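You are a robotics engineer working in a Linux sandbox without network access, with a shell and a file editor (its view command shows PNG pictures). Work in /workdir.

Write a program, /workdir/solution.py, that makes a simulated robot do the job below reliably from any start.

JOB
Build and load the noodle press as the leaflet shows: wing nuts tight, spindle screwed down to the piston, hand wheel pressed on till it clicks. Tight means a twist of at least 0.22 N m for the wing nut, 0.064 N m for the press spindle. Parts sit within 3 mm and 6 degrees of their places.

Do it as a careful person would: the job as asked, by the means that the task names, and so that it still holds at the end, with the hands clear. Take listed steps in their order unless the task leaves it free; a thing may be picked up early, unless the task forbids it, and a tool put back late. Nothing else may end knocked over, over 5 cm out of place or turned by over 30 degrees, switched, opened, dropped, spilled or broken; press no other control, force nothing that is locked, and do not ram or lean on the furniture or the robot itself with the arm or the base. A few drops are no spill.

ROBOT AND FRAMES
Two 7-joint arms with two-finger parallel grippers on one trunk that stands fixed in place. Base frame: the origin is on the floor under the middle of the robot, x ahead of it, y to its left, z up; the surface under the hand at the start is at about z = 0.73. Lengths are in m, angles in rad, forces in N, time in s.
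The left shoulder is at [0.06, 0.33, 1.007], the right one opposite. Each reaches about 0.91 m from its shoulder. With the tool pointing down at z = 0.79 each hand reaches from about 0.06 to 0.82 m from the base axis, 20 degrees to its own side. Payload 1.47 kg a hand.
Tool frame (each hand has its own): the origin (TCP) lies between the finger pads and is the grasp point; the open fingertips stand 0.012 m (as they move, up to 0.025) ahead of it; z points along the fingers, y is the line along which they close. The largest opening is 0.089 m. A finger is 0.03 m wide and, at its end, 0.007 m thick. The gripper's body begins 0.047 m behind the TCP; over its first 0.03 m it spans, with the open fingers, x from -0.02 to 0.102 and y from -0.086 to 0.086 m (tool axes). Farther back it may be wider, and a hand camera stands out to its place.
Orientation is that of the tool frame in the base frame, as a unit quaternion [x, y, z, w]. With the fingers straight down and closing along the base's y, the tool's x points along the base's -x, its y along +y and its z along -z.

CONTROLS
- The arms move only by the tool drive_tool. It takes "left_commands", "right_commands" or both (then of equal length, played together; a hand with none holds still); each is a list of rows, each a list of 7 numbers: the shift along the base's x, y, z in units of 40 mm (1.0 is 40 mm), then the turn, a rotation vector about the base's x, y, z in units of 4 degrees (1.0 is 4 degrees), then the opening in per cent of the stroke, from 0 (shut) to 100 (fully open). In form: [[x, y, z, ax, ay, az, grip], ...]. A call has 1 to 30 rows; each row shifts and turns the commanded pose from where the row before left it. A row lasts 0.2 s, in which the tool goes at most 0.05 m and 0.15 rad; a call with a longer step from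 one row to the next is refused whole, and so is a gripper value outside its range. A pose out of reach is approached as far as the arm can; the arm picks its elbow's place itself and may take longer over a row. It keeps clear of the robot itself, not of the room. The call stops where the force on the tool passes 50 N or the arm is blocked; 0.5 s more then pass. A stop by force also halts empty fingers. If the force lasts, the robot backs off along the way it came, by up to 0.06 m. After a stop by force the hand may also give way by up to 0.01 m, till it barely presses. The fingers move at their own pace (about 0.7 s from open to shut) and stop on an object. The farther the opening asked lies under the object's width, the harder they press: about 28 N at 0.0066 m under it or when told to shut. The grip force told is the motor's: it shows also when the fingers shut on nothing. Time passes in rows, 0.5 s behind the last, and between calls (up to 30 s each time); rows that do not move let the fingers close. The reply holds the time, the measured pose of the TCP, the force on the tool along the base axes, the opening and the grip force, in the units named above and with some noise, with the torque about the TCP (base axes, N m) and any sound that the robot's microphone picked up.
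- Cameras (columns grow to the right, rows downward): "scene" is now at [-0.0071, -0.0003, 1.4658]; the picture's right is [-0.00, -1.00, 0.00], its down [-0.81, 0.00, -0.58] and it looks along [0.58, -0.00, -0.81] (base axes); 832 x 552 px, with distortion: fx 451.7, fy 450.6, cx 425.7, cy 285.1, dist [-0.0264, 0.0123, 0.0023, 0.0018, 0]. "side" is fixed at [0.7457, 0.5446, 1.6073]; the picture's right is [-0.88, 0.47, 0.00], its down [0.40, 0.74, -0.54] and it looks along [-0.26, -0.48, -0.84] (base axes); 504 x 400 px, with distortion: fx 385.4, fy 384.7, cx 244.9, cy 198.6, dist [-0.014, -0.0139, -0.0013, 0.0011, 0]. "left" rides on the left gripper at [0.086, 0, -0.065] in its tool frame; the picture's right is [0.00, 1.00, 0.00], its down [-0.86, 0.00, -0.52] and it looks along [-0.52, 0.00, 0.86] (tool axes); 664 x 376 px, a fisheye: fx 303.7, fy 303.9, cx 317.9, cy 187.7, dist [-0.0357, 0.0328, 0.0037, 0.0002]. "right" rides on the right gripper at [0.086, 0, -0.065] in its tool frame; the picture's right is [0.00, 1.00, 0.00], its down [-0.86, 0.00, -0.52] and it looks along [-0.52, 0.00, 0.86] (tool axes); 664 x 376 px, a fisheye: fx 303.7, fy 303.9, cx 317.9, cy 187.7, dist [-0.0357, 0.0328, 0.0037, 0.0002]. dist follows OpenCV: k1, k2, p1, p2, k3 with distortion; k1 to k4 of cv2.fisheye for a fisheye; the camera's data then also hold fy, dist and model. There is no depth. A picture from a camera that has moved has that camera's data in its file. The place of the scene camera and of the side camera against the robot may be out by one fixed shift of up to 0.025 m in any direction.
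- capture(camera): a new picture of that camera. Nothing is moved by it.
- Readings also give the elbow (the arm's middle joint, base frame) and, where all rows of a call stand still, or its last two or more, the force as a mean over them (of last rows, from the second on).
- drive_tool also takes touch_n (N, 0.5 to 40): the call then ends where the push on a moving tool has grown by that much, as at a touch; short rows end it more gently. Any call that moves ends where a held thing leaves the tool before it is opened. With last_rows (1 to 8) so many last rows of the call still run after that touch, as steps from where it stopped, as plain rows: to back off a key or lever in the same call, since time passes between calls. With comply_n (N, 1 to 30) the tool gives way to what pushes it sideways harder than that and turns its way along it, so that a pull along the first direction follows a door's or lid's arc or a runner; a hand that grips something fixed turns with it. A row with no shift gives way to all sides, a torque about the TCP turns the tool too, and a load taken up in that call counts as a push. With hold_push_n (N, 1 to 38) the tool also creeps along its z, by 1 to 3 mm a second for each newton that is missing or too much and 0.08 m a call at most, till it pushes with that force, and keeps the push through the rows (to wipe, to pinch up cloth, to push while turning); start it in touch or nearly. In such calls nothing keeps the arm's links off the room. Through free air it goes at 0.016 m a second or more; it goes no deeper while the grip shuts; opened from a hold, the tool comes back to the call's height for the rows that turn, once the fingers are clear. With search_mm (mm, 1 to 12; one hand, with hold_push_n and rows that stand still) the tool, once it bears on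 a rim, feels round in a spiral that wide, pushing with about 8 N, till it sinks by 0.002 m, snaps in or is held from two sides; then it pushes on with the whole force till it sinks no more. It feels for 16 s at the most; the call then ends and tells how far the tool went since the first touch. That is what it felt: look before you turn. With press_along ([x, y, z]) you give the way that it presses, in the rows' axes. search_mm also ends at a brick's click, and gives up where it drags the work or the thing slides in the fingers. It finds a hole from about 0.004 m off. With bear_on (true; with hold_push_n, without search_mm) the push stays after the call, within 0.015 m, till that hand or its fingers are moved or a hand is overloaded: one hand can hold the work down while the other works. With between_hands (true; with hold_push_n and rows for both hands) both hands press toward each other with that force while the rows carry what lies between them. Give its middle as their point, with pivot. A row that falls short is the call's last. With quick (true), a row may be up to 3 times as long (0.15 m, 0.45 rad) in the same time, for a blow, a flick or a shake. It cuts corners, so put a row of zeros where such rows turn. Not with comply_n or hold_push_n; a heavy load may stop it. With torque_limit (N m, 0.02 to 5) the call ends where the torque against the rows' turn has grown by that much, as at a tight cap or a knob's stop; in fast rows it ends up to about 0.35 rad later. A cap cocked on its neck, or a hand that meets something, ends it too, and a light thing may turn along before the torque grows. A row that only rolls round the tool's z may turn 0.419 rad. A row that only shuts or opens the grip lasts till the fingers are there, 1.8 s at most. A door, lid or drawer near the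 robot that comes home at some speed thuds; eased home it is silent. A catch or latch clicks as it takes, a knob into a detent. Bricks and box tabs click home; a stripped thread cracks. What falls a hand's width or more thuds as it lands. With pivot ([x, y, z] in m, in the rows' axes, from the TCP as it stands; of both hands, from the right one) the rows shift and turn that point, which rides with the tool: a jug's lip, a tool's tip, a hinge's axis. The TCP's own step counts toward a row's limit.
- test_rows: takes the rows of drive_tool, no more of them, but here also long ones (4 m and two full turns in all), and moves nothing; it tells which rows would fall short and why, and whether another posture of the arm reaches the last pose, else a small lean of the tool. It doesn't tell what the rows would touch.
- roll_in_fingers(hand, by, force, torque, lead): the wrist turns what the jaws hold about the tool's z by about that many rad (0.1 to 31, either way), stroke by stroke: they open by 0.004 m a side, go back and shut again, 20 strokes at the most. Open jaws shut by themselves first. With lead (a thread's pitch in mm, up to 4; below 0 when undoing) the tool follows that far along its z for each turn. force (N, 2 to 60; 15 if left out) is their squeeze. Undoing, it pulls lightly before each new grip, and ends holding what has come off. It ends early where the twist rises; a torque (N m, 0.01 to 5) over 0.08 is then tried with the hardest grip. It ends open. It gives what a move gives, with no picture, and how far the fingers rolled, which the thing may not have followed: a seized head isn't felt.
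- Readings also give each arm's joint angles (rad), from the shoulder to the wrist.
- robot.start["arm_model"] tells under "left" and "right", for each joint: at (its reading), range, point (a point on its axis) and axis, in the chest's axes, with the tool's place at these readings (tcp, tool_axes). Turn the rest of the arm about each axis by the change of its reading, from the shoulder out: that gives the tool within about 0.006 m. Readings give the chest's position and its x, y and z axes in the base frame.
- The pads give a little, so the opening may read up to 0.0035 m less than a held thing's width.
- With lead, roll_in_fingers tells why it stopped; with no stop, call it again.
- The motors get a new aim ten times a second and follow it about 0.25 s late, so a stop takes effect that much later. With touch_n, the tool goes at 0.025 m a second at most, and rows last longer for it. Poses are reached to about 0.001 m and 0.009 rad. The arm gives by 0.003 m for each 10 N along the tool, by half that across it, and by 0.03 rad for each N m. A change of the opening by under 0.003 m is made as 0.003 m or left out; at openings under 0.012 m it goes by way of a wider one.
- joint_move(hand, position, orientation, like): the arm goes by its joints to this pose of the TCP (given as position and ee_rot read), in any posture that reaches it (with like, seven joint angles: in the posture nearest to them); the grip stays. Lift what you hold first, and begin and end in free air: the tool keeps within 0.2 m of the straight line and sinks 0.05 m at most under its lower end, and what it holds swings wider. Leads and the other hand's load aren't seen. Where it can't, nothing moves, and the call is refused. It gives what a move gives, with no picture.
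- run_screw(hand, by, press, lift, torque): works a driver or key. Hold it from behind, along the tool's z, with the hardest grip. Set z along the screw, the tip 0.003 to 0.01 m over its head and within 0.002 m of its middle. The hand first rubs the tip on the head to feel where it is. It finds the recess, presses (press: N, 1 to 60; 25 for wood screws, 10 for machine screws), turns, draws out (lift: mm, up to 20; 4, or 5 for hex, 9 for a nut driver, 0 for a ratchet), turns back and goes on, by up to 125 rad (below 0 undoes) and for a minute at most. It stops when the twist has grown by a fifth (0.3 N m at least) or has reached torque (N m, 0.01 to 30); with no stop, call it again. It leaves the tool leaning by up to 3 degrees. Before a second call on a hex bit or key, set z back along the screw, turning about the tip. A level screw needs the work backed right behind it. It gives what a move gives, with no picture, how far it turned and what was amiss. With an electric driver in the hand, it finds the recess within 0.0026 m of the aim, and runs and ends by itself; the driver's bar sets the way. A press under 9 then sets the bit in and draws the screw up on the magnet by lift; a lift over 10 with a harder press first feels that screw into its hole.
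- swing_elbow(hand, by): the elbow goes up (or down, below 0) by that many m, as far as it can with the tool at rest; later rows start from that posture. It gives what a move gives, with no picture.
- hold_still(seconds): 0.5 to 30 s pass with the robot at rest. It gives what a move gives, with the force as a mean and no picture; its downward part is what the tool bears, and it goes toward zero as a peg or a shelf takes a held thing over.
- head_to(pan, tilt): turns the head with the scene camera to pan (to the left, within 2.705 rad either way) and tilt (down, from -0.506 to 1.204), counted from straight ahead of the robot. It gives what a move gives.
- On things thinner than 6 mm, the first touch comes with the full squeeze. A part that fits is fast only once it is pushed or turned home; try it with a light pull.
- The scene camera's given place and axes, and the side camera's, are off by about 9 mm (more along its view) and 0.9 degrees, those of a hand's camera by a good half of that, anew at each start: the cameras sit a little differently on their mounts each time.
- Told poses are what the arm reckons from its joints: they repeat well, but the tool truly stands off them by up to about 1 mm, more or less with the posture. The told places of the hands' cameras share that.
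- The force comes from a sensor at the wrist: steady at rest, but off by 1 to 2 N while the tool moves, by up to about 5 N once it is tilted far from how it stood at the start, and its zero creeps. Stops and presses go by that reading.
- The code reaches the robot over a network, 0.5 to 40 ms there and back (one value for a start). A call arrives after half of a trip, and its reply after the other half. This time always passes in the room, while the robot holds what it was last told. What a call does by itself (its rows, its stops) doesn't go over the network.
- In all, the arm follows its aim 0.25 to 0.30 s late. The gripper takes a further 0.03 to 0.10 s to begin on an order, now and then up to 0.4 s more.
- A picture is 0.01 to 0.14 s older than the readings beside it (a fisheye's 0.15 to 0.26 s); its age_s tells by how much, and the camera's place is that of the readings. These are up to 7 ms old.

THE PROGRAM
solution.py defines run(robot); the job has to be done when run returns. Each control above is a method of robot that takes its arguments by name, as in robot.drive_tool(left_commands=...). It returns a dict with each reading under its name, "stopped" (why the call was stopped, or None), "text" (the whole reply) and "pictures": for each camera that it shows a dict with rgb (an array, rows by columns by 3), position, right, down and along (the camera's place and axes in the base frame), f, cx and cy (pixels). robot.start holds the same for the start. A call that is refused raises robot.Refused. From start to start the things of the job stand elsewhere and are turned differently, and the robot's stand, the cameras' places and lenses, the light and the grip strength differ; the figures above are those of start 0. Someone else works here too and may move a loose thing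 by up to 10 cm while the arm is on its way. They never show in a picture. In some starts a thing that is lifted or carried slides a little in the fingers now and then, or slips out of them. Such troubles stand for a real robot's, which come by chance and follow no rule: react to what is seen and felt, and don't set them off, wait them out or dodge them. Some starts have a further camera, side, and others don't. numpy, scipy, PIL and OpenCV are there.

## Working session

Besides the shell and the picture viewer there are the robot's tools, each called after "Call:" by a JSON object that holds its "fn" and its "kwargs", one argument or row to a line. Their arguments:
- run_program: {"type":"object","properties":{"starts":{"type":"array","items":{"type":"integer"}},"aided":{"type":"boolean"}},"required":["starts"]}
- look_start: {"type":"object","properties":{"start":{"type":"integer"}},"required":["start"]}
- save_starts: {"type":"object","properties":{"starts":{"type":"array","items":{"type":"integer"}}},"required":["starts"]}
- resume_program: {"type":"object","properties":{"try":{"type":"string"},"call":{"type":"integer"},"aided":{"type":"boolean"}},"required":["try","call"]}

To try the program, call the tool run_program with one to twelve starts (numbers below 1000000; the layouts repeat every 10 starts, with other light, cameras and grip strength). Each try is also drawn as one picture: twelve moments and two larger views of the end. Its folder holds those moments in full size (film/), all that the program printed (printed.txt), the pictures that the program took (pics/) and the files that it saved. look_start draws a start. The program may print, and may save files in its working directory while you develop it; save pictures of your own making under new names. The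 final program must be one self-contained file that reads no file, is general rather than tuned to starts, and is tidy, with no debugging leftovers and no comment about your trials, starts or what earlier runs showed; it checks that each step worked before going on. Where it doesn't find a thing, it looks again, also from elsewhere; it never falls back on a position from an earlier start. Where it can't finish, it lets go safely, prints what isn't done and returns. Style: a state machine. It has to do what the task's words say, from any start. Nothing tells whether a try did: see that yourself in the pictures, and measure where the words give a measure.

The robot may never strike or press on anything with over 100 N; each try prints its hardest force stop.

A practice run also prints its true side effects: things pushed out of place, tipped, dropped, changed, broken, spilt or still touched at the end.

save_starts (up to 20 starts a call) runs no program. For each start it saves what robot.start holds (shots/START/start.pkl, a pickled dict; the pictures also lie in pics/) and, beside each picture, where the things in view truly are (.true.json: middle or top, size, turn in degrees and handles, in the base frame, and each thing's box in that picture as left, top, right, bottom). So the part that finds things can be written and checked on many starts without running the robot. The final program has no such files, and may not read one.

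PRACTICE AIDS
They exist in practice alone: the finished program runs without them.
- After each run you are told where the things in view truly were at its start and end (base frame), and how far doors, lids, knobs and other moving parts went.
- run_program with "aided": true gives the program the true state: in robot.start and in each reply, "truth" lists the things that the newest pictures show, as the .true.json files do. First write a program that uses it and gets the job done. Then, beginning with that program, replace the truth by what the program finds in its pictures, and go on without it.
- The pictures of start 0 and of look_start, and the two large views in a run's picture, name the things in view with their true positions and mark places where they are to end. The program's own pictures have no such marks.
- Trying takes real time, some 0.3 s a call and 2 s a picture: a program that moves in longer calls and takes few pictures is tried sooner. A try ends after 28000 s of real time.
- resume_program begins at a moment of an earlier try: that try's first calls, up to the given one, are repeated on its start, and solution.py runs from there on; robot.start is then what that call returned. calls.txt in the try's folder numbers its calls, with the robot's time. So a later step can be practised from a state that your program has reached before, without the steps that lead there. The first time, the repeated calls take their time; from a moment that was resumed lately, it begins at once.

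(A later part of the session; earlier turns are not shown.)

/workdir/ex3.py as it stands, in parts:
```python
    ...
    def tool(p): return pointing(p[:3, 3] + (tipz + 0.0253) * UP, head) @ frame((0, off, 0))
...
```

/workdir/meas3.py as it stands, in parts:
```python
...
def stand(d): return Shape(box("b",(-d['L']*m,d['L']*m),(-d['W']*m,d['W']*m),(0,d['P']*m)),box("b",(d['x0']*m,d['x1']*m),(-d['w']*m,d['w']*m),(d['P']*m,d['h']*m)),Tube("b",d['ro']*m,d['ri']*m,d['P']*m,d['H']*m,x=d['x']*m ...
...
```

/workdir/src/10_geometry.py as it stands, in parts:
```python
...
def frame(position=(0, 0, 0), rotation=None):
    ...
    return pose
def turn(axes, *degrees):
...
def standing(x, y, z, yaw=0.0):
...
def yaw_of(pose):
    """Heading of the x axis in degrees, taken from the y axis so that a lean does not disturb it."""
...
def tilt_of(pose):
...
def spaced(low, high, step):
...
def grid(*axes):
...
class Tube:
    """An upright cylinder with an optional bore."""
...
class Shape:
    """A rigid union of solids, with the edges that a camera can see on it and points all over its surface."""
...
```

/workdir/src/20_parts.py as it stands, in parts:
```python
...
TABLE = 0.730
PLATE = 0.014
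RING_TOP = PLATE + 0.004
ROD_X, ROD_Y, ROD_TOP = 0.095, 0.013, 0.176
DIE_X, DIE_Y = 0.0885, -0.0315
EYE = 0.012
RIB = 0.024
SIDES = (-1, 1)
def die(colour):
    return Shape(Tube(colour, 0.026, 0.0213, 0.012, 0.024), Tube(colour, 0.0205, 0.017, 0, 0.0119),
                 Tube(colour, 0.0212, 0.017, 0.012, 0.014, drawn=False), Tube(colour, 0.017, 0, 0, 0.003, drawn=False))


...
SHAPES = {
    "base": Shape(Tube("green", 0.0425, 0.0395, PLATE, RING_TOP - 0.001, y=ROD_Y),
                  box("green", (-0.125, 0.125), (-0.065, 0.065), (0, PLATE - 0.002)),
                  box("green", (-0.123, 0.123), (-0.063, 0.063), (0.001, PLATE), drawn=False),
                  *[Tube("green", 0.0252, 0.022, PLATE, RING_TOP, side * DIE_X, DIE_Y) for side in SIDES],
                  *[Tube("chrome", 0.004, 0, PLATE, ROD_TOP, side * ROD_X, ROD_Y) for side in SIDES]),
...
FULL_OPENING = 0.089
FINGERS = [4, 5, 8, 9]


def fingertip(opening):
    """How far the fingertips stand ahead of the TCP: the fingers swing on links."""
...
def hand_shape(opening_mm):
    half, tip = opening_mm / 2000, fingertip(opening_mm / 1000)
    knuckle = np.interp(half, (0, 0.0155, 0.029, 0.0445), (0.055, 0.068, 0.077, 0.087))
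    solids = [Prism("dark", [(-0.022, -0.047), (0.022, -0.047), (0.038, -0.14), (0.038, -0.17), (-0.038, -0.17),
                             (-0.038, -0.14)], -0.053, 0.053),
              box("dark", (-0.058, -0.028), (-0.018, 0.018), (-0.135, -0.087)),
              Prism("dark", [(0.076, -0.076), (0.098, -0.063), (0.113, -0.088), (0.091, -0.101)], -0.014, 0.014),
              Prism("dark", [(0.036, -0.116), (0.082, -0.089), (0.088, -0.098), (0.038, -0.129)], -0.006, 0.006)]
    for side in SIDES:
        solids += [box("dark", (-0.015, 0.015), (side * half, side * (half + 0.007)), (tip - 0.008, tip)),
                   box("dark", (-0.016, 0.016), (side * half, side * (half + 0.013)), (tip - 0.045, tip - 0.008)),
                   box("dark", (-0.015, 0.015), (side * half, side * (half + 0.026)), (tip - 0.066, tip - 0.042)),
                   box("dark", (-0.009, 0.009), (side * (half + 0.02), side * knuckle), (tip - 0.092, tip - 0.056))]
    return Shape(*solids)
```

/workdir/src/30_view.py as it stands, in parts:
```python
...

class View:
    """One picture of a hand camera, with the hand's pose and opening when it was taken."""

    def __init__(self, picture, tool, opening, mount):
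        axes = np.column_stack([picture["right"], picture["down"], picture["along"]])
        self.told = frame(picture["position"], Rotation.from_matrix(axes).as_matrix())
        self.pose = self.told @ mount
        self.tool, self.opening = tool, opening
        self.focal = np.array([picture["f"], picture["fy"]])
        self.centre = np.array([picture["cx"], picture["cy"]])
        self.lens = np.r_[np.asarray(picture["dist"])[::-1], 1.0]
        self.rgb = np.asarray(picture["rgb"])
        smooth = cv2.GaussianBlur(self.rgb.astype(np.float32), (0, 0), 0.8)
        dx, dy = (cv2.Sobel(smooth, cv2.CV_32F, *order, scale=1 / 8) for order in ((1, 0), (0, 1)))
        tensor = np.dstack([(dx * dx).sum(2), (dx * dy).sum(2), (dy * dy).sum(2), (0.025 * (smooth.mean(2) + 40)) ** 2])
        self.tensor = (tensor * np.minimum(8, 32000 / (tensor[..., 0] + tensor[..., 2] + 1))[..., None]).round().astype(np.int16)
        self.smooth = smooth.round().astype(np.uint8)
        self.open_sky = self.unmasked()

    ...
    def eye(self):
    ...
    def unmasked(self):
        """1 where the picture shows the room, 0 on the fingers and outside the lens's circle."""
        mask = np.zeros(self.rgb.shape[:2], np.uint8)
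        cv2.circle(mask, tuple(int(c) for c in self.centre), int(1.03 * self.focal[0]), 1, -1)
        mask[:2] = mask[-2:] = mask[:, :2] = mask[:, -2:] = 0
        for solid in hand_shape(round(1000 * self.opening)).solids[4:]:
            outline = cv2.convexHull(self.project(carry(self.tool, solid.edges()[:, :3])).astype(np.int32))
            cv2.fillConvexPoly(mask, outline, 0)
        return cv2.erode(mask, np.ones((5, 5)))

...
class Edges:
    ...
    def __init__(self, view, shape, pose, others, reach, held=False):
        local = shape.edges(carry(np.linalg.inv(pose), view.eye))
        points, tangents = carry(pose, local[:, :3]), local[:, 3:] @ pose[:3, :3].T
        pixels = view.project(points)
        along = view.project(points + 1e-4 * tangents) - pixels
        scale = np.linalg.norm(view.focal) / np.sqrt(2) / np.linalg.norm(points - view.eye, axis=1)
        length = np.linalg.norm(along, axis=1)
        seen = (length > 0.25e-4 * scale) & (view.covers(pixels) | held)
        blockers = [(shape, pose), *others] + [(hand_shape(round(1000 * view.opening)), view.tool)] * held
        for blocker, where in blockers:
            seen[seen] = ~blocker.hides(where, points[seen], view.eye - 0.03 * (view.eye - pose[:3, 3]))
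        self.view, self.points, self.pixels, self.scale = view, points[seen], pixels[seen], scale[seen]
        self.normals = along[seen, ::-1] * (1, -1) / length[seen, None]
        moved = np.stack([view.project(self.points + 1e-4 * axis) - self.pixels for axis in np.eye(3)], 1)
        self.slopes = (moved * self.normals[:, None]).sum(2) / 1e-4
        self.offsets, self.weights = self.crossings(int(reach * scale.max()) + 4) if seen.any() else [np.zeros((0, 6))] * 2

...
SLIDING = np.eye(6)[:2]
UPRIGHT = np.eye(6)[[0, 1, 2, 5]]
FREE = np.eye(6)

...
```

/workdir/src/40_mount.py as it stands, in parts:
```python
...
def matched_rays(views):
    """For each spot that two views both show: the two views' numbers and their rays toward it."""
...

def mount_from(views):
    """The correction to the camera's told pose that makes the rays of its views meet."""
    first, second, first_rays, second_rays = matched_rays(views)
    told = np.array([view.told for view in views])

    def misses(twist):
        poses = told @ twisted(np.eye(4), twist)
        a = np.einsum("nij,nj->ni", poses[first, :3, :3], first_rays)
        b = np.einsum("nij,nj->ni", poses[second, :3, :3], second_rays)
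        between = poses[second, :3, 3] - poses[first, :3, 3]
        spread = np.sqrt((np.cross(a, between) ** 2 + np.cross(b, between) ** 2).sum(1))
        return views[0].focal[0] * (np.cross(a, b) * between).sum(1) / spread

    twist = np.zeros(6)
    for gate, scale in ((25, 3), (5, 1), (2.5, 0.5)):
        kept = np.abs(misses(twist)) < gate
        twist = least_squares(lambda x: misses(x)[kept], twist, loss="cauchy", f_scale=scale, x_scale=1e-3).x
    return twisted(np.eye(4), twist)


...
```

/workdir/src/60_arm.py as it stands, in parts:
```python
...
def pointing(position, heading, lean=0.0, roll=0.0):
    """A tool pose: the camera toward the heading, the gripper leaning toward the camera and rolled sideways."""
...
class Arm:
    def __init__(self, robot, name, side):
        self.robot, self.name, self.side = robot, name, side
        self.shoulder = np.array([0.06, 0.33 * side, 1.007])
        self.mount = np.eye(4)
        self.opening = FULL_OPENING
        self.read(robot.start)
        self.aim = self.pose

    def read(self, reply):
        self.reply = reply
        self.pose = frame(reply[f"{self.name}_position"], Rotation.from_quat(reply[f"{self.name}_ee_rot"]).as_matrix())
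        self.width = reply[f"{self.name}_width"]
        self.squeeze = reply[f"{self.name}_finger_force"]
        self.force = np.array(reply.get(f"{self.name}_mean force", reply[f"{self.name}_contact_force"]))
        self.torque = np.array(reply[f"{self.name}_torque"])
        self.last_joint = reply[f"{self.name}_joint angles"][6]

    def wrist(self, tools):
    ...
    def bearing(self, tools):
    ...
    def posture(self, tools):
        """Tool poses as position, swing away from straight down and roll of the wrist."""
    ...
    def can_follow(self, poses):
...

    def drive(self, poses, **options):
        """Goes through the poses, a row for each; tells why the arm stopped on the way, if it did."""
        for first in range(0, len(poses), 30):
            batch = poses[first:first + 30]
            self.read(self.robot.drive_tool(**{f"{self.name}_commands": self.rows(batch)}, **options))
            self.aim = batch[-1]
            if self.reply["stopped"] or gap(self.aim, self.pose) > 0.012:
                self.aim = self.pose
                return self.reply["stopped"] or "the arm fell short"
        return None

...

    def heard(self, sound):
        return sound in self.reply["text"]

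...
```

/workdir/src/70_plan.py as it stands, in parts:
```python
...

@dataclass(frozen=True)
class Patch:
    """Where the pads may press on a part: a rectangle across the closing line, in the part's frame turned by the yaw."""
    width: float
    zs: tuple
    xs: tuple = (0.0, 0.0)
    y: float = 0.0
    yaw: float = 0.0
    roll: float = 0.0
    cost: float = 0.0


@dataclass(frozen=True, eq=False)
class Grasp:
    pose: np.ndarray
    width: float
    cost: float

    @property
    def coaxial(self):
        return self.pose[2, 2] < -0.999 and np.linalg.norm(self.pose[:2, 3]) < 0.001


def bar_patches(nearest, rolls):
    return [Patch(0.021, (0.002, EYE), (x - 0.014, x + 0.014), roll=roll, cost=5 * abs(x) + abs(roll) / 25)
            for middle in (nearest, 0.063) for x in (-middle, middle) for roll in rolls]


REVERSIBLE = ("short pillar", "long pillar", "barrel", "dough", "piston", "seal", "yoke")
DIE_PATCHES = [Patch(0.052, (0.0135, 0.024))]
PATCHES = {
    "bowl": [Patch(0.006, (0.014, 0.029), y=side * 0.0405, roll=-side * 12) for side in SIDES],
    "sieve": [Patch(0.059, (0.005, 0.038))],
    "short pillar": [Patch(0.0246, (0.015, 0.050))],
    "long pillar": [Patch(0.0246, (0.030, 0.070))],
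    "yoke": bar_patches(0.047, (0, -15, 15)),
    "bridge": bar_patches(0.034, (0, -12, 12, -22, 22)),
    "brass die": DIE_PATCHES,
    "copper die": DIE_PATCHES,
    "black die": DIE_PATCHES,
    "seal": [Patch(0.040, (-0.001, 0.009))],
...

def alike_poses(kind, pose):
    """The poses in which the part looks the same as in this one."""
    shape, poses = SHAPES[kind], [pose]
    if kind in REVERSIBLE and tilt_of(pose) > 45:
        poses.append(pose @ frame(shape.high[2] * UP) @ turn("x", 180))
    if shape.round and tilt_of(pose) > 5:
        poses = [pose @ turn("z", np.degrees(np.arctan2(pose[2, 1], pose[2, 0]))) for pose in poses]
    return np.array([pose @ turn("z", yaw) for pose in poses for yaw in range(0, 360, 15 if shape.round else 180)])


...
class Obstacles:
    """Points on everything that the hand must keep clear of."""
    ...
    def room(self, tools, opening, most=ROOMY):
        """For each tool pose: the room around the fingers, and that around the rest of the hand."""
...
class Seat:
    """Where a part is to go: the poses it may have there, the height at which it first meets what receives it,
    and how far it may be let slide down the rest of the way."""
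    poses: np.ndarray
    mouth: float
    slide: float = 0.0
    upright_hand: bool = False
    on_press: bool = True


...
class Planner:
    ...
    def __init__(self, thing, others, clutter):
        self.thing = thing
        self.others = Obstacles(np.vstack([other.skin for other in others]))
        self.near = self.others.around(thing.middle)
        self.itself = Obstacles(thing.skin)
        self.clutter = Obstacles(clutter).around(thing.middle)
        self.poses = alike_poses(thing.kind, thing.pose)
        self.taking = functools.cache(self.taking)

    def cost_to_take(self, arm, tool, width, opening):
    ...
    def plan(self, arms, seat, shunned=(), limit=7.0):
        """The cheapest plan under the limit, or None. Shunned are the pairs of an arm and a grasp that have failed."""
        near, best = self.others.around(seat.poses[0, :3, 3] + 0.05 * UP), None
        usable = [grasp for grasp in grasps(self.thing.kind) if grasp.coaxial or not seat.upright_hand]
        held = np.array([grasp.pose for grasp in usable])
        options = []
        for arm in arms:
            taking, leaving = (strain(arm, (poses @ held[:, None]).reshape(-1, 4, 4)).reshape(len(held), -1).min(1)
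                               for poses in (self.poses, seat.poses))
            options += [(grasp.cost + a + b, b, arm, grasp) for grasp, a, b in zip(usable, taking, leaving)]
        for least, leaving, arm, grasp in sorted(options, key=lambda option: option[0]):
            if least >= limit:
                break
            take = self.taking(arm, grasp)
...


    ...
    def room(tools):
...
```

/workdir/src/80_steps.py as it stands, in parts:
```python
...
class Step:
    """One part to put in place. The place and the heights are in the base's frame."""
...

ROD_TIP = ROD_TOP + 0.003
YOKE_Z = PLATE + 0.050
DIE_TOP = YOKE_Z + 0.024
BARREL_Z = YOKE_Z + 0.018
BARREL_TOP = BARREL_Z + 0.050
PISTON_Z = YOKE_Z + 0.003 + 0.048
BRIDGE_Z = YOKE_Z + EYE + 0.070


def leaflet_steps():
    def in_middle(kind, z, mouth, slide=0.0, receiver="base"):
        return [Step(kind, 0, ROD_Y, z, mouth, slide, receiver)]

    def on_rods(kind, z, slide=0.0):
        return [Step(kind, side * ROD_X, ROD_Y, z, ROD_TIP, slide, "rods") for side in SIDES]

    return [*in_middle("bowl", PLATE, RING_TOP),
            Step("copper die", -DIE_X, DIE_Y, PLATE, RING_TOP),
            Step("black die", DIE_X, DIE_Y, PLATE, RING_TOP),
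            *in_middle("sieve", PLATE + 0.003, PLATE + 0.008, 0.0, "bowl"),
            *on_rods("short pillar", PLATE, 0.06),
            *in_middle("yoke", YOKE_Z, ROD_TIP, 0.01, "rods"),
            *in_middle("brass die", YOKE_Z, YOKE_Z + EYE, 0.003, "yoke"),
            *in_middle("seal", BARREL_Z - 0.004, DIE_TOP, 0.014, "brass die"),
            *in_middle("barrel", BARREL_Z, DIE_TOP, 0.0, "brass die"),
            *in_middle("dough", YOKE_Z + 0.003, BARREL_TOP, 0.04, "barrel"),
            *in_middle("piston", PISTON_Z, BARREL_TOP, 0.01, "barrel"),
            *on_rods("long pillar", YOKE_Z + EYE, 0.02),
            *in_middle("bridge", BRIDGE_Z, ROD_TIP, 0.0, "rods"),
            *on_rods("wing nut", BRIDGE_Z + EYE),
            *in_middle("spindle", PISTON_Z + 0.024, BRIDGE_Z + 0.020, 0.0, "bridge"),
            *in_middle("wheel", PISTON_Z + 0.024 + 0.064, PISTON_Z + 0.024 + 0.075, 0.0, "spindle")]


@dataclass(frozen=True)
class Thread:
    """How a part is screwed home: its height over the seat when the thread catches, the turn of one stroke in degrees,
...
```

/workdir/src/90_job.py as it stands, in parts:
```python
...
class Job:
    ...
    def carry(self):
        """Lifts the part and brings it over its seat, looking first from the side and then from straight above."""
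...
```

```bash
cd /workdir; cp -r src tmp/src_v011; python3 - <<'E'
import re
def sub(f,a,b,n=1):
    s=open(f).read(); assert a in s,(f,a); open(f,'w').write(s.replace(a,b) if n==0 else s.replace(a,b,n))
# parts
sub('src/20_parts.py','''    return Shape(Tube(colour, 0.026, 0.0213, 0.012, 0.024), Tube(colour, 0.0205, 0.017, 0, 0.0119),
                 Tube(colour, 0.0212, 0.017, 0.012, 0.014, drawn=False), Tube(colour, 0.017, 0, 0, 0.003, drawn=False))''',
'''    return Shape(Tube(colour, 0.026, 0.0213, 0.012, 0.024), Tube(colour, 0.0205, 0.017, 0, 0.0119),
                 Tube(colour, 0.017, 0, 0, 0.004, drawn=False))''')
sub('src/20_parts.py','''FINGERS = [4, 5, 8, 9]
''','''FINGERS = [4, 5, 8, 9]
PAD_SETBACK = 0.0015
''')
sub('src/20_parts.py','''    return Shape(*solids)

''','''    return Shape(*solids)


@functools.cache
def finger_shape(opening_mm):
    return Shape(*hand_shape(opening_mm).solids[4:])

''')
# view
sub('src/30_view.py','''        axes = np.column_stack([picture["right"], picture["down"], picture["along"]])
        self.told = frame(picture["position"], Rotation.from_matrix(axes).as_matrix())
        self.pose = self.told @ mount
''','''        self.pose = frame(tool[:3, 3], camera_axes(picture)) @ mount
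''')
sub('src/30_view.py','''class View:
''','''def camera_axes(picture):
    return Rotation.from_matrix(np.column_stack([picture["right"], picture["down"], picture["along"]])).as_matrix()


class View:
''')
sub('src/30_view.py','for solid in hand_shape(round(1000 * self.opening)).solids[4:]:','for solid in finger_shape(round(1000 * self.opening)).solids:')
sub('src/30_view.py','[(hand_shape(round(1000 * view.opening)), view.tool)] * held','[(finger_shape(round(1000 * view.opening)), view.tool)] * held')
sub('src/30_view.py','''UPRIGHT = np.eye(6)[[0, 1, 2, 5]]
''','''SHIFTING = np.eye(6)[:3]
UPRIGHT = np.eye(6)[[0, 1, 2, 5]]
''')
sub('src/40_mount.py','''def mount_from(views):
    """The correction to the camera's told pose that makes the rays of its views meet."""
    first, second, first_rays, second_rays = matched_rays(views)
    told = np.array([view.told for view in views])
''','''def mount_error(views):
    """The correction to the camera's pose that makes the rays of its views meet."""
    first, second, first_rays, second_rays = matched_rays(views)
    told = np.array([view.pose for view in views])
''')
# arm
sub('src/60_arm.py','''        self.mount = np.eye(4)
        self.opening = FULL_OPENING
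        self.read(robot.start)
        self.aim = self.pose
''','''        self.opening = FULL_OPENING
        self.read(robot.start)
        self.aim = self.pose
        picture = robot.start["pictures"][name]
        self.mount = frame((picture["position"] - self.pose[:3, 3]) @ camera_axes(picture))
''')
sub('src/60_arm.py','''        self.last_joint = reply[f"{self.name}_joint angles"][6]
''','''        self.joints = reply[f"{self.name}_joint angles"]
''')
sub('src/60_arm.py','self.last_joint','self.joints[6]',0)
s=open('src/60_arm.py').read()
s=re.sub(r'    def can_follow.*?\n\n    def drive','    def drive',s,flags=re.S)
s=s.replace('''    def heard(self''','''    def raise_elbow(self):
        """Brings the elbow back over the line from the shoulder to the hand; it drifts sideways as the arm works."""
        like = np.array(self.joints)
        like[[0, 2, 4, 6]] = -self.side * self.bearing(self.aim), 0, 0, self.side * self.posture(self.aim)[6]
        self.read(self.robot.joint_move(hand=self.name, position=self.aim[:3, 3].tolist(), like=like.tolist(),
                                        orientation=Rotation.from_matrix(self.aim[:3, :3]).as_quat().tolist()))

    def heard(self''')
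open('src/60_arm.py','w').write(s)

# plan
s=open('src/70_plan.py').read()
a=s.index('@dataclass(frozen=True)\nclass Patch'); b=s.index('def alike_poses')
s=s[:a]+'''@dataclass(frozen=True)
class Patch:
    """Where the pads may press on a part: a rectangle across the closing line, in the part's frame turned by the yaw.
    The pads must cover the least height of it. A soft part has an opening of its own to shut to."""
    width: float
    zs: tuple
    xs: tuple = (0.0, 0.0)
    y: float = 0.0
    yaw: float = 0.0
    roll: float = 0.0
    cost: float = 0.0
    least: float = 0.0045
    shut: float = 0.0
    rough: bool = False


@dataclass(frozen=True, eq=False)
class Grasp:
    """The tool's pose in the part's frame. A rough grasp will do to move the part, but not to fit it."""
    pose: np.ndarray
    width: float
    cost: float
    shut: float = 0.0
    rough: bool = False
    by_wall: bool = False


def bar_patches(nearest, rolls):
    return [Patch(0.021, (0.001, EYE), (x - 0.014, x + 0.014), roll=roll, cost=5 * abs(x) + abs(roll) / 25, least=0.0045)
            for middle in (nearest, 0.063) for x in (-middle, middle) for roll in rolls]


REVERSIBLE = ("short pillar", "long pillar", "barrel", "dough", "piston", "seal", "yoke")
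FITTED_FROM_ABOVE = ("wing nut", "spindle", "wheel")
DIE_PATCHES = [Patch(0.052, (0.0135, 0.024))]
PATCHES = {
    "bowl": [Patch(0.006, (0.014, 0.029), y=side * 0.0405, roll=-side * 12) for side in SIDES],
    "sieve": [Patch(0.059, (0.005, 0.038))],
    "short pillar": [Patch(0.0246, (0.015, 0.050))],
    "long pillar": [Patch(0.0246, (0.030, 0.070))],
    "yoke": bar_patches(0.047, (0, -15, 15)),
    "bridge": [*bar_patches(0.034, (0, -12, 12)), Patch(0.032, (0.0125, 0.020), yaw=90, least=0.0035, rough=True),
               *[Patch(0.032, (0.002, 0.020), roll=roll, cost=abs(roll) / 25, least=0.008, rough=True) for roll in (-20, 0, 20)]],
    "brass die": DIE_PATCHES,
    "copper die": DIE_PATCHES,
    "black die": DIE_PATCHES,
    "seal": [Patch(0.040, (-0.006, 0.004), yaw=90, least=0.007, shut=0.017, rough=True)],
    "barrel": [Patch(0.040, (0.015, 0.050))],
    "dough": [Patch(0.032, (0.025, 0.046), shut=0.0272)],
    "piston": [Patch(0.033, (0.004, 0.024))],
    "wing nut": [Patch(0.018, (0.0015, 0.010)), *[Patch(0.041, (0.009, 0.021), yaw=yaw, cost=0.5, rough=True) for yaw in (75, 90, 105)]],
    "spindle": [Patch(0.028, (0.052, 0.064)), Patch(0.012, (0.020, 0.048), cost=1.0, rough=True)],
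    "wheel": [Patch(0.058, (0.002, 0.013))],
}

# The seal keeps its shape only when taken by its wall, one finger inside it, whose corners then bear on the ring.
WALL_WIDTH = 0.0112
WALL_GRASP = Grasp(pointing((0, 0.020 - WALL_WIDTH / 2, 0.0015 + fingertip(WALL_WIDTH)), 0), WALL_WIDTH, 1.0, by_wall=True)


def covered_height(patch, tips):
    """How much of the patch the pads cover with the fingertips at this pose: its mean height, on the worse side."""
    xs, zs = spaced(*patch.xs, 0.002), spaced(*patch.zs, 0.0005)
    local = carry(np.linalg.inv(tips), grid(patch.y + patch.width / 2 * np.array(SIDES), xs, zs)[:, [1, 0, 2]])
    covered = (np.abs(local[:, 0]) < 0.0145) & (local[:, 2] < -PAD_SETBACK) & (local[:, 2] > -0.03)
    return np.ptp(patch.zs) * covered.reshape(2, -1).mean(1).min()


@functools.cache
def grasps(kind):
    """All the ways to hold a part, the surest first. The more of a patch the pads cover, the surer the hold."""
    found, itself = [WALL_GRASP] * (kind == "seal"), Obstacles(SHAPES[kind].skin)
    leans = np.arange(-112.5, 113, 7.5) if SHAPES[kind].round else np.arange(-52.5, 53, 7.5)
    for patch in PATCHES[kind]:
        tall = np.ptp(patch.zs) > 0.025
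        for lean, aside, height in itertools.product(leans, [0] if tall else [0, -0.007, 0.007],
                                                     np.arange(*patch.zs, 0.006 if tall else 0.002)):
            deeper = 0.008 * (abs(lean) > 55)
            tips = pointing((np.mean(patch.xs), patch.y, height), 0, lean, patch.roll) @ frame((aside, 0, deeper))
            pose = turn("z", patch.yaw) @ tips @ frame((0, 0, -fingertip(patch.width)))
            covered = covered_height(patch, tips)
            if covered > patch.least and itself.room(pose[None], patch.width + 0.005).min() > 0.0005:
                rough = patch.rough or (kind in FITTED_FROM_ABOVE and (lean, aside) != (0, 0))
                found.append(Grasp(pose, patch.width, patch.cost + 3 * np.exp(-covered / 0.007) + 25 * abs(aside), patch.shut, rough))
    return sorted(found, key=lambda grasp: grasp.cost)


'''+s[b:]
s=s.replace('''    and how far it may be let slide down the rest of the way."""
    poses: np.ndarray
    mouth: float
    slide: float = 0.0
    upright_hand: bool = False
    on_press: bool = True
''','''    and how far it may be let slide down the rest of the way. From a seat that is not final it is taken again."""
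    poses: np.ndarray
    mouth: float
    slide: float = 0.0
    final: bool = True
    on_press: bool = True
''')
s=s.replace("if grasp.coaxial or not seat.upright_hand]","if not (grasp.rough and seat.final)]")
s=s.replace('''        self.taking = functools.cache(self.taking)
''','''        for stand in others:
            if (thing.kind, stand.kind) == ("seal", "stand") and tilt_of(thing.pose) < 5 and thing.middle[2] > TABLE + RIB:
                # Shut across its rib, the fingers would pull the seal off balance.
                self.poses = np.array([standing(*thing.pose[:3, 3], yaw_of(stand.pose) + yaw) for yaw in (0, 180)])
        self.taking = functools.cache(self.taking)
''')
open('src/70_plan.py','w').write(s)

# steps
s=open('src/80_steps.py').read()
a=s.index('ROD_TIP ='); b=s.index('@dataclass(frozen=True)\nclass Thread')
s=s[:a]+'''ROD_TIP = ROD_TOP + 0.003
YOKE_Z = PLATE + 0.050
DIE_TOP = YOKE_Z + 0.024
BARREL_Z = YOKE_Z + 0.016
BARREL_TOP = BARREL_Z + 0.050
PISTON_Z = YOKE_Z + 0.052
BRIDGE_Z = YOKE_Z + EYE + 0.070
SPINDLE_Z = PISTON_Z + 0.024


def leaflet_steps():
    def in_middle(kind, z, mouth, slide=0.0, receiver="base"):
        return [Step(kind, 0, ROD_Y, z, mouth, slide, receiver)]

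    def on_rods(kind, z, slide=0.0):
        return [Step(kind, side * ROD_X, ROD_Y, z, ROD_TIP, slide) for side in SIDES]

    return [*in_middle("bowl", PLATE, RING_TOP),
            Step("copper die", -DIE_X, DIE_Y, PLATE, RING_TOP),
            Step("black die", DIE_X, DIE_Y, PLATE, RING_TOP),
            *in_middle("sieve", PLATE + 0.004, PLATE + 0.012, 0.0, "bowl"),
            *on_rods("short pillar", PLATE, 0.06),
            *in_middle("yoke", YOKE_Z, ROD_TIP, 0.01),
            *in_middle("brass die", YOKE_Z, YOKE_Z + EYE, 0.003, "yoke"),
            *in_middle("seal", BARREL_Z - 0.004, DIE_TOP, 0.014, "brass die"),
            *in_middle("barrel", BARREL_Z, DIE_TOP, 0.0, "brass die"),
            *in_middle("dough", YOKE_Z + 0.004, BARREL_TOP, 0.04, "barrel"),
            *in_middle("piston", PISTON_Z, BARREL_TOP, 0.01, "barrel"),
            *on_rods("long pillar", YOKE_Z + EYE, 0.02),
            *in_middle("bridge", BRIDGE_Z, ROD_TIP),
            *on_rods("wing nut", BRIDGE_Z + EYE),
            *in_middle("spindle", SPINDLE_Z, BRIDGE_Z + 0.020, 0.0, "bridge"),
            *in_middle("wheel", SPINDLE_Z + 0.064, SPINDLE_Z + 0.075, 0.0, "spindle")]


'''+s[b:]
open('src/80_steps.py','w').write(s)
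E
cat t9.py; cat t6.py
```

```text
from vis import *
W=pickle.load(open('tmp/worlds.pkl','rb'))
class R: start=pickle.load(open('shots/0/start.pkl','rb'))
arms=[Arm(R,'left',1),Arm(R,'right',-1)]
def desc(arm,t):
    p=arm.posture(t); return f"sw{np.degrees(np.linalg.norm(p[3:6])):.0f} r{np.degrees(p[6]):.0f} s{arm.stretch(t):.3f}"
for i in map(int,sys.argv[1:]):
    K=[Thing(k,p) for k,p in W[i][0]]; cl=W[i][1]; base=[t for t in K if t.kind=='base'][0]; done=[]; print('layout',i)
    for st in leaflet_steps():
        t0=time.time(); th=[t for t in K if t.kind==st.kind and t not in done][0]
        goal=base.pose@frame((st.x,st.y,st.z))
        poses=alike_poses(st.kind,goal) if st.kind!='wing nut' else alike_poses('piston',goal)
        seat=Seat(poses,TABLE+st.mouth,st.slide,st.kind=='wing nut')
        p=Planner(th,[t for t in K if t is not th],cl).plan(arms,seat)
        if p:
            g=p.grasp.pose; tip=carry(g,(0,0,fingertip(p.grasp.width)))
            print(f" {st.kind:13s}{p.arm.name[0]} cost {p.cost:.1f} ({p.grasp.cost:.1f} {p.take.cost:.1f} {p.leave.cost:.1f}) lean {np.degrees(np.arctan2(-g[0,2],-g[2,2])):.0f} tip {(tip*1e3).round()} drop {p.leave.drop} | {desc(p.arm,p.take.part@g)} | {desc(p.arm,p.leave.part@g)} {time.time()-t0:.1f}s")
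        else: print(' ',st.kind,'NONE',th.middle.round(3),f'{time.time()-t0:.1f}s')
        th.pose=goal; done.append(th)
from vis import *
np.set_printoptions(precision=2,suppress=True)
KINDS={'base':1,'stand':1,'yoke':1,'bridge':1,'bowl':1,'sieve':1,'brass die':1,'copper die':1,'black die':1,'wheel':1,'seal':1,'barrel':1,'long pillar':2,'short pillar':2,'piston':1,'dough':1,'wing nut':2,'spindle':1}
W={}
for i in map(int,sys.argv[2:]):
    V=survey(i); T=truth(i); t=time.time(); K=[find_leaflet(V)]; C=Chart(V,WORK_AREA); out=[]
    for k,n in KINDS.items():
        F=find(k,n,C,K); K+=F
        if len(F)<n: out.append(f'MISSING {k}')
        for f in F:
            tr=[gap(q,f.pose) for n,q in T if n==k]
            out.append(f'{k[:6]} {f.score:.2f}'+(' WRONG' if tr and min(tr)>0.004 else ''))
    cl=find_clutter(V,K); W[i]=([(f.kind,f.pose) for f in K],cl)
    print(i,*out,'tilt',round(tilt_of(K[-1].pose)),len(cl),round(time.time()-t),flush=True)
pickle.dump(W,open(f'tmp/worlds{sys.argv[1]}.pkl','wb'))
```

```bash
cd /workdir && ls && wc -l src/* && cat build.sh && cat devtail.py
```

```text
body.py
build.sh
cal0.py
cam.py
cr.py
dev.py
devtail.py
ex1.py
ex2.py
ex3.py
ih.py
lg.py
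meas0.py
meas1.py
meas2.py
meas3.py
mont.py
ov.py
pics
prep.py
r1.py
runs
shots
solution.py
src
st.py
start0
t1.py
t10.py
t11.py
t12.py
t13.py
t14.py
t15.py
t16.py
t2.py
t3.py
t3b.py
t4.py
t5.py
t6.py
t7.py
t8.py
t9.py
tmp
vis.py
   12 src/00_head.py
  236 src/10_geometry.py
  140 src/20_parts.py
  192 src/30_view.py
   66 src/40_mount.py
  226 src/50_find.py
  155 src/60_arm.py
  320 src/70_plan.py
   64 src/80_steps.py
  400 src/90_job.py
 1811 total
#!/bin/bash
# build.sh final  |  build.sh "python settings" [experiment.py]
cd /workdir
if [ "$1" = final ]; then cat src/*.py > solution.py; else
{ cat src/*.py; echo; echo "STOP=99; PRELOAD=None; SKIP=(); RESUME=None; EXPERIMENT=None; STATES='survey choose approach take carry align insert release check recover search give_up finish screw tighten press inspect'.split()"; echo "$1"; cat devtail.py; [ -n "$2" ] && cat "$2"; } > solution.py; fi
python3 -c "import ast;ast.parse(open('solution.py').read())"


# ================= DEV
import pickle, time, traceback, os
np.set_printoptions(precision=2, suppress=True, linewidth=200)
cv2.setNumThreads(1)
import ctypes
    for _f in ('scipy_openblas_set_num_threads64_', 'scipy_openblas_set_num_threads', 'openblas_set_num_threads'):
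        if hasattr(ctypes.CDLL(_l), _f): getattr(ctypes.CDLL(_l), _f)(1)
LOG = open('log.txt', 'w', buffering=1)
def log(*a): print(*a, file=LOG)
class Proxy:
    def __init__(s, r, n=0): s.r = r; s.n = n; s.start = r.start; s.Refused = r.Refused; s.t = 0
    def __getattr__(s, name):
        if name.startswith('__'): raise AttributeError(name)
        f = getattr(s.r, name)
        def call(**k):
            s.n += 1
            try: r = f(**k)
            except s.Refused as e: log(f'  #{s.n} {name} REFUSED', e); raise
            h = k.get('hand') or ('left' if 'left_commands' in k else 'right')
            if name == 'capture': log(f'  #{s.n} capture')
            elif name == 'test_rows': log(f'  #{s.n} test', r['text'][:300].replace('\n', ' '))
            else:
                s.t = r['time']
                extra = [l for l in r['text'].split('\n') if not l.startswith(('left_', 'right_', 'time', 'chest', 'head', 'stopped')) and 'joints allow' not in l]
                o = {a: b for a, b in k.items() if not a.endswith('commands')}
                log(f"  #{s.n} t{r['time']:.0f} {'' if name == 'drive_tool' else name} {h[0]} n{len(k.get(h + '_commands', []))} {o or ''}", r[h + '_position'], 'F', r.get(h + '_mean force', r[h + '_contact_force']), 'T', r[h + '_torque'], 'w', r[h + '_width'], r[h + '_finger_force'], 'q', np.degrees(np.array(r[h + '_joint angles'])[[0, 1, 2, 4, 6]]).round().astype(int), (r['stopped'] or '')[:70], *extra)
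            return r
        return call
LOOKS = []
_look = Arm.look
def look(self):
    v = _look(self); v.n = self.robot.n
    LOOKS.append(dict(n=v.n, arm=self.name, tool=v.tool, opening=v.opening, mount=self.mount, state=getattr(JOB, 'now', ''), kind=JOB.plan and JOB.plan.thing.kind, held=None if JOB.held is None else JOB.held.copy(), things=[(t.kind, t.pose.copy()) for t in JOB.things]))
    return v
Arm.look = look
_fitted = fitted
def fitted(thing, views, known, reach, freedoms=None):
    r = _fitted(thing, views, known, reach, freedoms)
    if JOB.now not in ('survey', 'search'): log(f'    fit {thing.kind} {r.score:.2f} d', (r.pose[:3, 3] - thing.pose[:3, 3]) * 1e3, 'rot', Rotation.from_matrix(r.pose[:3, :3] @ thing.pose[:3, :3].T).as_rotvec(degrees=True), 'at', r.pose[:3, 3].round(4).tolist())
    return r
def desc(arm, t):
    p = arm.posture(t); return f"sw{np.degrees(np.linalg.norm(p[3:6])):.0f} r{np.degrees(p[6]):.0f} s{arm.stretch(t):.3f}"
def snapshot(job):
    return dict(things=[(t.kind, t.pose) for t in job.things], clutter=job.clutter, done=job.done, placed=[job.things.index(t) for t in job.placed], mounts=[a.mount for a in job.arms], aims=[a.aim for a in job.arms], openings=[a.opening for a in job.arms], n=job.robot.n)
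def restore(job, d):
    job.things = [Thing(k, p) for k, p in d['things']]; job.clutter = d['clutter']; job.done = d['done']
    for s, i in zip(job.steps, d['placed']): s.thing = job.things[i]
    for a, m, aim, o in zip(job.arms, d['mounts'], d['aims'], d['openings']): a.mount, a.aim, a.opening = m, aim, o
    job.robot.n = d['n']
SNAPS = []
def wrap(name):
    f = getattr(Job, name)
    def g(self):
        self.now = name; t0 = time.process_time(); n0 = self.robot.n
        if name == 'choose':
            SNAPS.append(snapshot(self)); save()
            if self.done >= STOP: return self.finish
        log(f'{name} [{self.done}] {self.step.kind if self.done < len(self.steps) else ""} #{self.robot.n}')
        try: r = f(self)
        except Trouble as e: log('  TROUBLE', e); raise
        if name == 'choose' and self.plan and self.done < len(self.steps):
            p = self.plan; G = p.grasp.pose; tip = carry(G, (0, 0, fingertip(p.grasp.width)))
            log(f"  PLAN {p.thing.kind} direct {self.direct} {p.arm.name} cost {p.cost:.1f} ({p.grasp.cost:.1f} {p.take.cost:.1f} {p.leave.cost:.1f}) w {p.grasp.width} lean {np.degrees(np.arctan2(-G[0,2],-G[2,2])):.0f} tip {(tip*1e3).round()} drop {p.leave.drop} | {desc(p.arm,p.take.part@G)} | {desc(p.arm,p.leave.part@G)} cpu {time.process_time()-t0:.1f}")
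        if name == 'align':
            m, sc, h = self.measured; log(f'    inhand {self.plan.thing.kind} {sc:.2f} d', (m[:3, 3] - h[:3, 3]) * 1e3, 'rot', Rotation.from_matrix(m[:3, :3] @ h[:3, :3].T).as_rotvec(degrees=True), 'seat', self.plan.leave.part[:3, 3].round(4).tolist())
        if name == 'insert': log(f'    height {self.plan.thing.kind} {self.height*1e3:.1f} drop {self.plan.leave.drop*1e3} off', ((self.plan.arm.pose @ self.held - self.plan.leave.part)[:2, 3] * 1e3), 'calls', self.robot.n - n0)
        if name in ('survey', 'search'): log('  found', [(t.kind, round(t.score, 2), 'MISSING' if t.missing else '', t.middle.round(3).tolist()) for t in self.things], f'cpu {time.process_time()-t0:.1f}')
        return r
    g.__name__ = name
    setattr(Job, name, g)
for _n in STATES:
    if hasattr(Job, _n): wrap(_n)
def save(): pickle.dump(dict(snaps=SNAPS, looks=LOOKS), open('dev.pkl', 'wb'))
def which(robot):
    import glob
    P = {int(f.split('/')[-2]): pickle.load(open(f, 'rb'))['pictures']['scene']['position'] for f in glob.glob('/workdir/shots/*/start.pkl')}
    return min(P, key=lambda k: np.abs(np.subtract(P[k], robot.start['pictures']['scene']['position'])).sum())
def run(robot):
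    log(os.getcwd())
    global JOB
    JOB = job = Job(Proxy(robot)); job.now = ''
    try:
        state = None
        if PRELOAD:
            d = pickle.load(open(f'/workdir/runs/{PRELOAD}_start{which(robot)}/dev.pkl', 'rb'))['snaps'][0]
            restore(job, dict(d, aims=[a.aim for a in job.arms], n=0)); state = job.choose
        job.steps = [s for s in job.steps if s.kind not in SKIP]
        if RESUME:
            ds = [d for f in RESUME for d in pickle.load(open(f'/workdir/runs/{f}/dev.pkl', 'rb'))['snaps']]
            d = min(ds, key=lambda d: sum(np.abs(a.pose - aim).sum() for a, aim in zip(job.arms, d['aims'])))
            restore(job, d); state = job.choose
        EXPERIMENT(job) if EXPERIMENT else job.run(state)
    except Exception:
        traceback.print_exc(file=LOG); print(traceback.format_exc()[-600:])
    save(); print('done', job.done, 't', job.robot.t, 'cpu', round(time.process_time()), 'MB', __import__('resource').getrusage(0).ru_maxrss // 1024)
```

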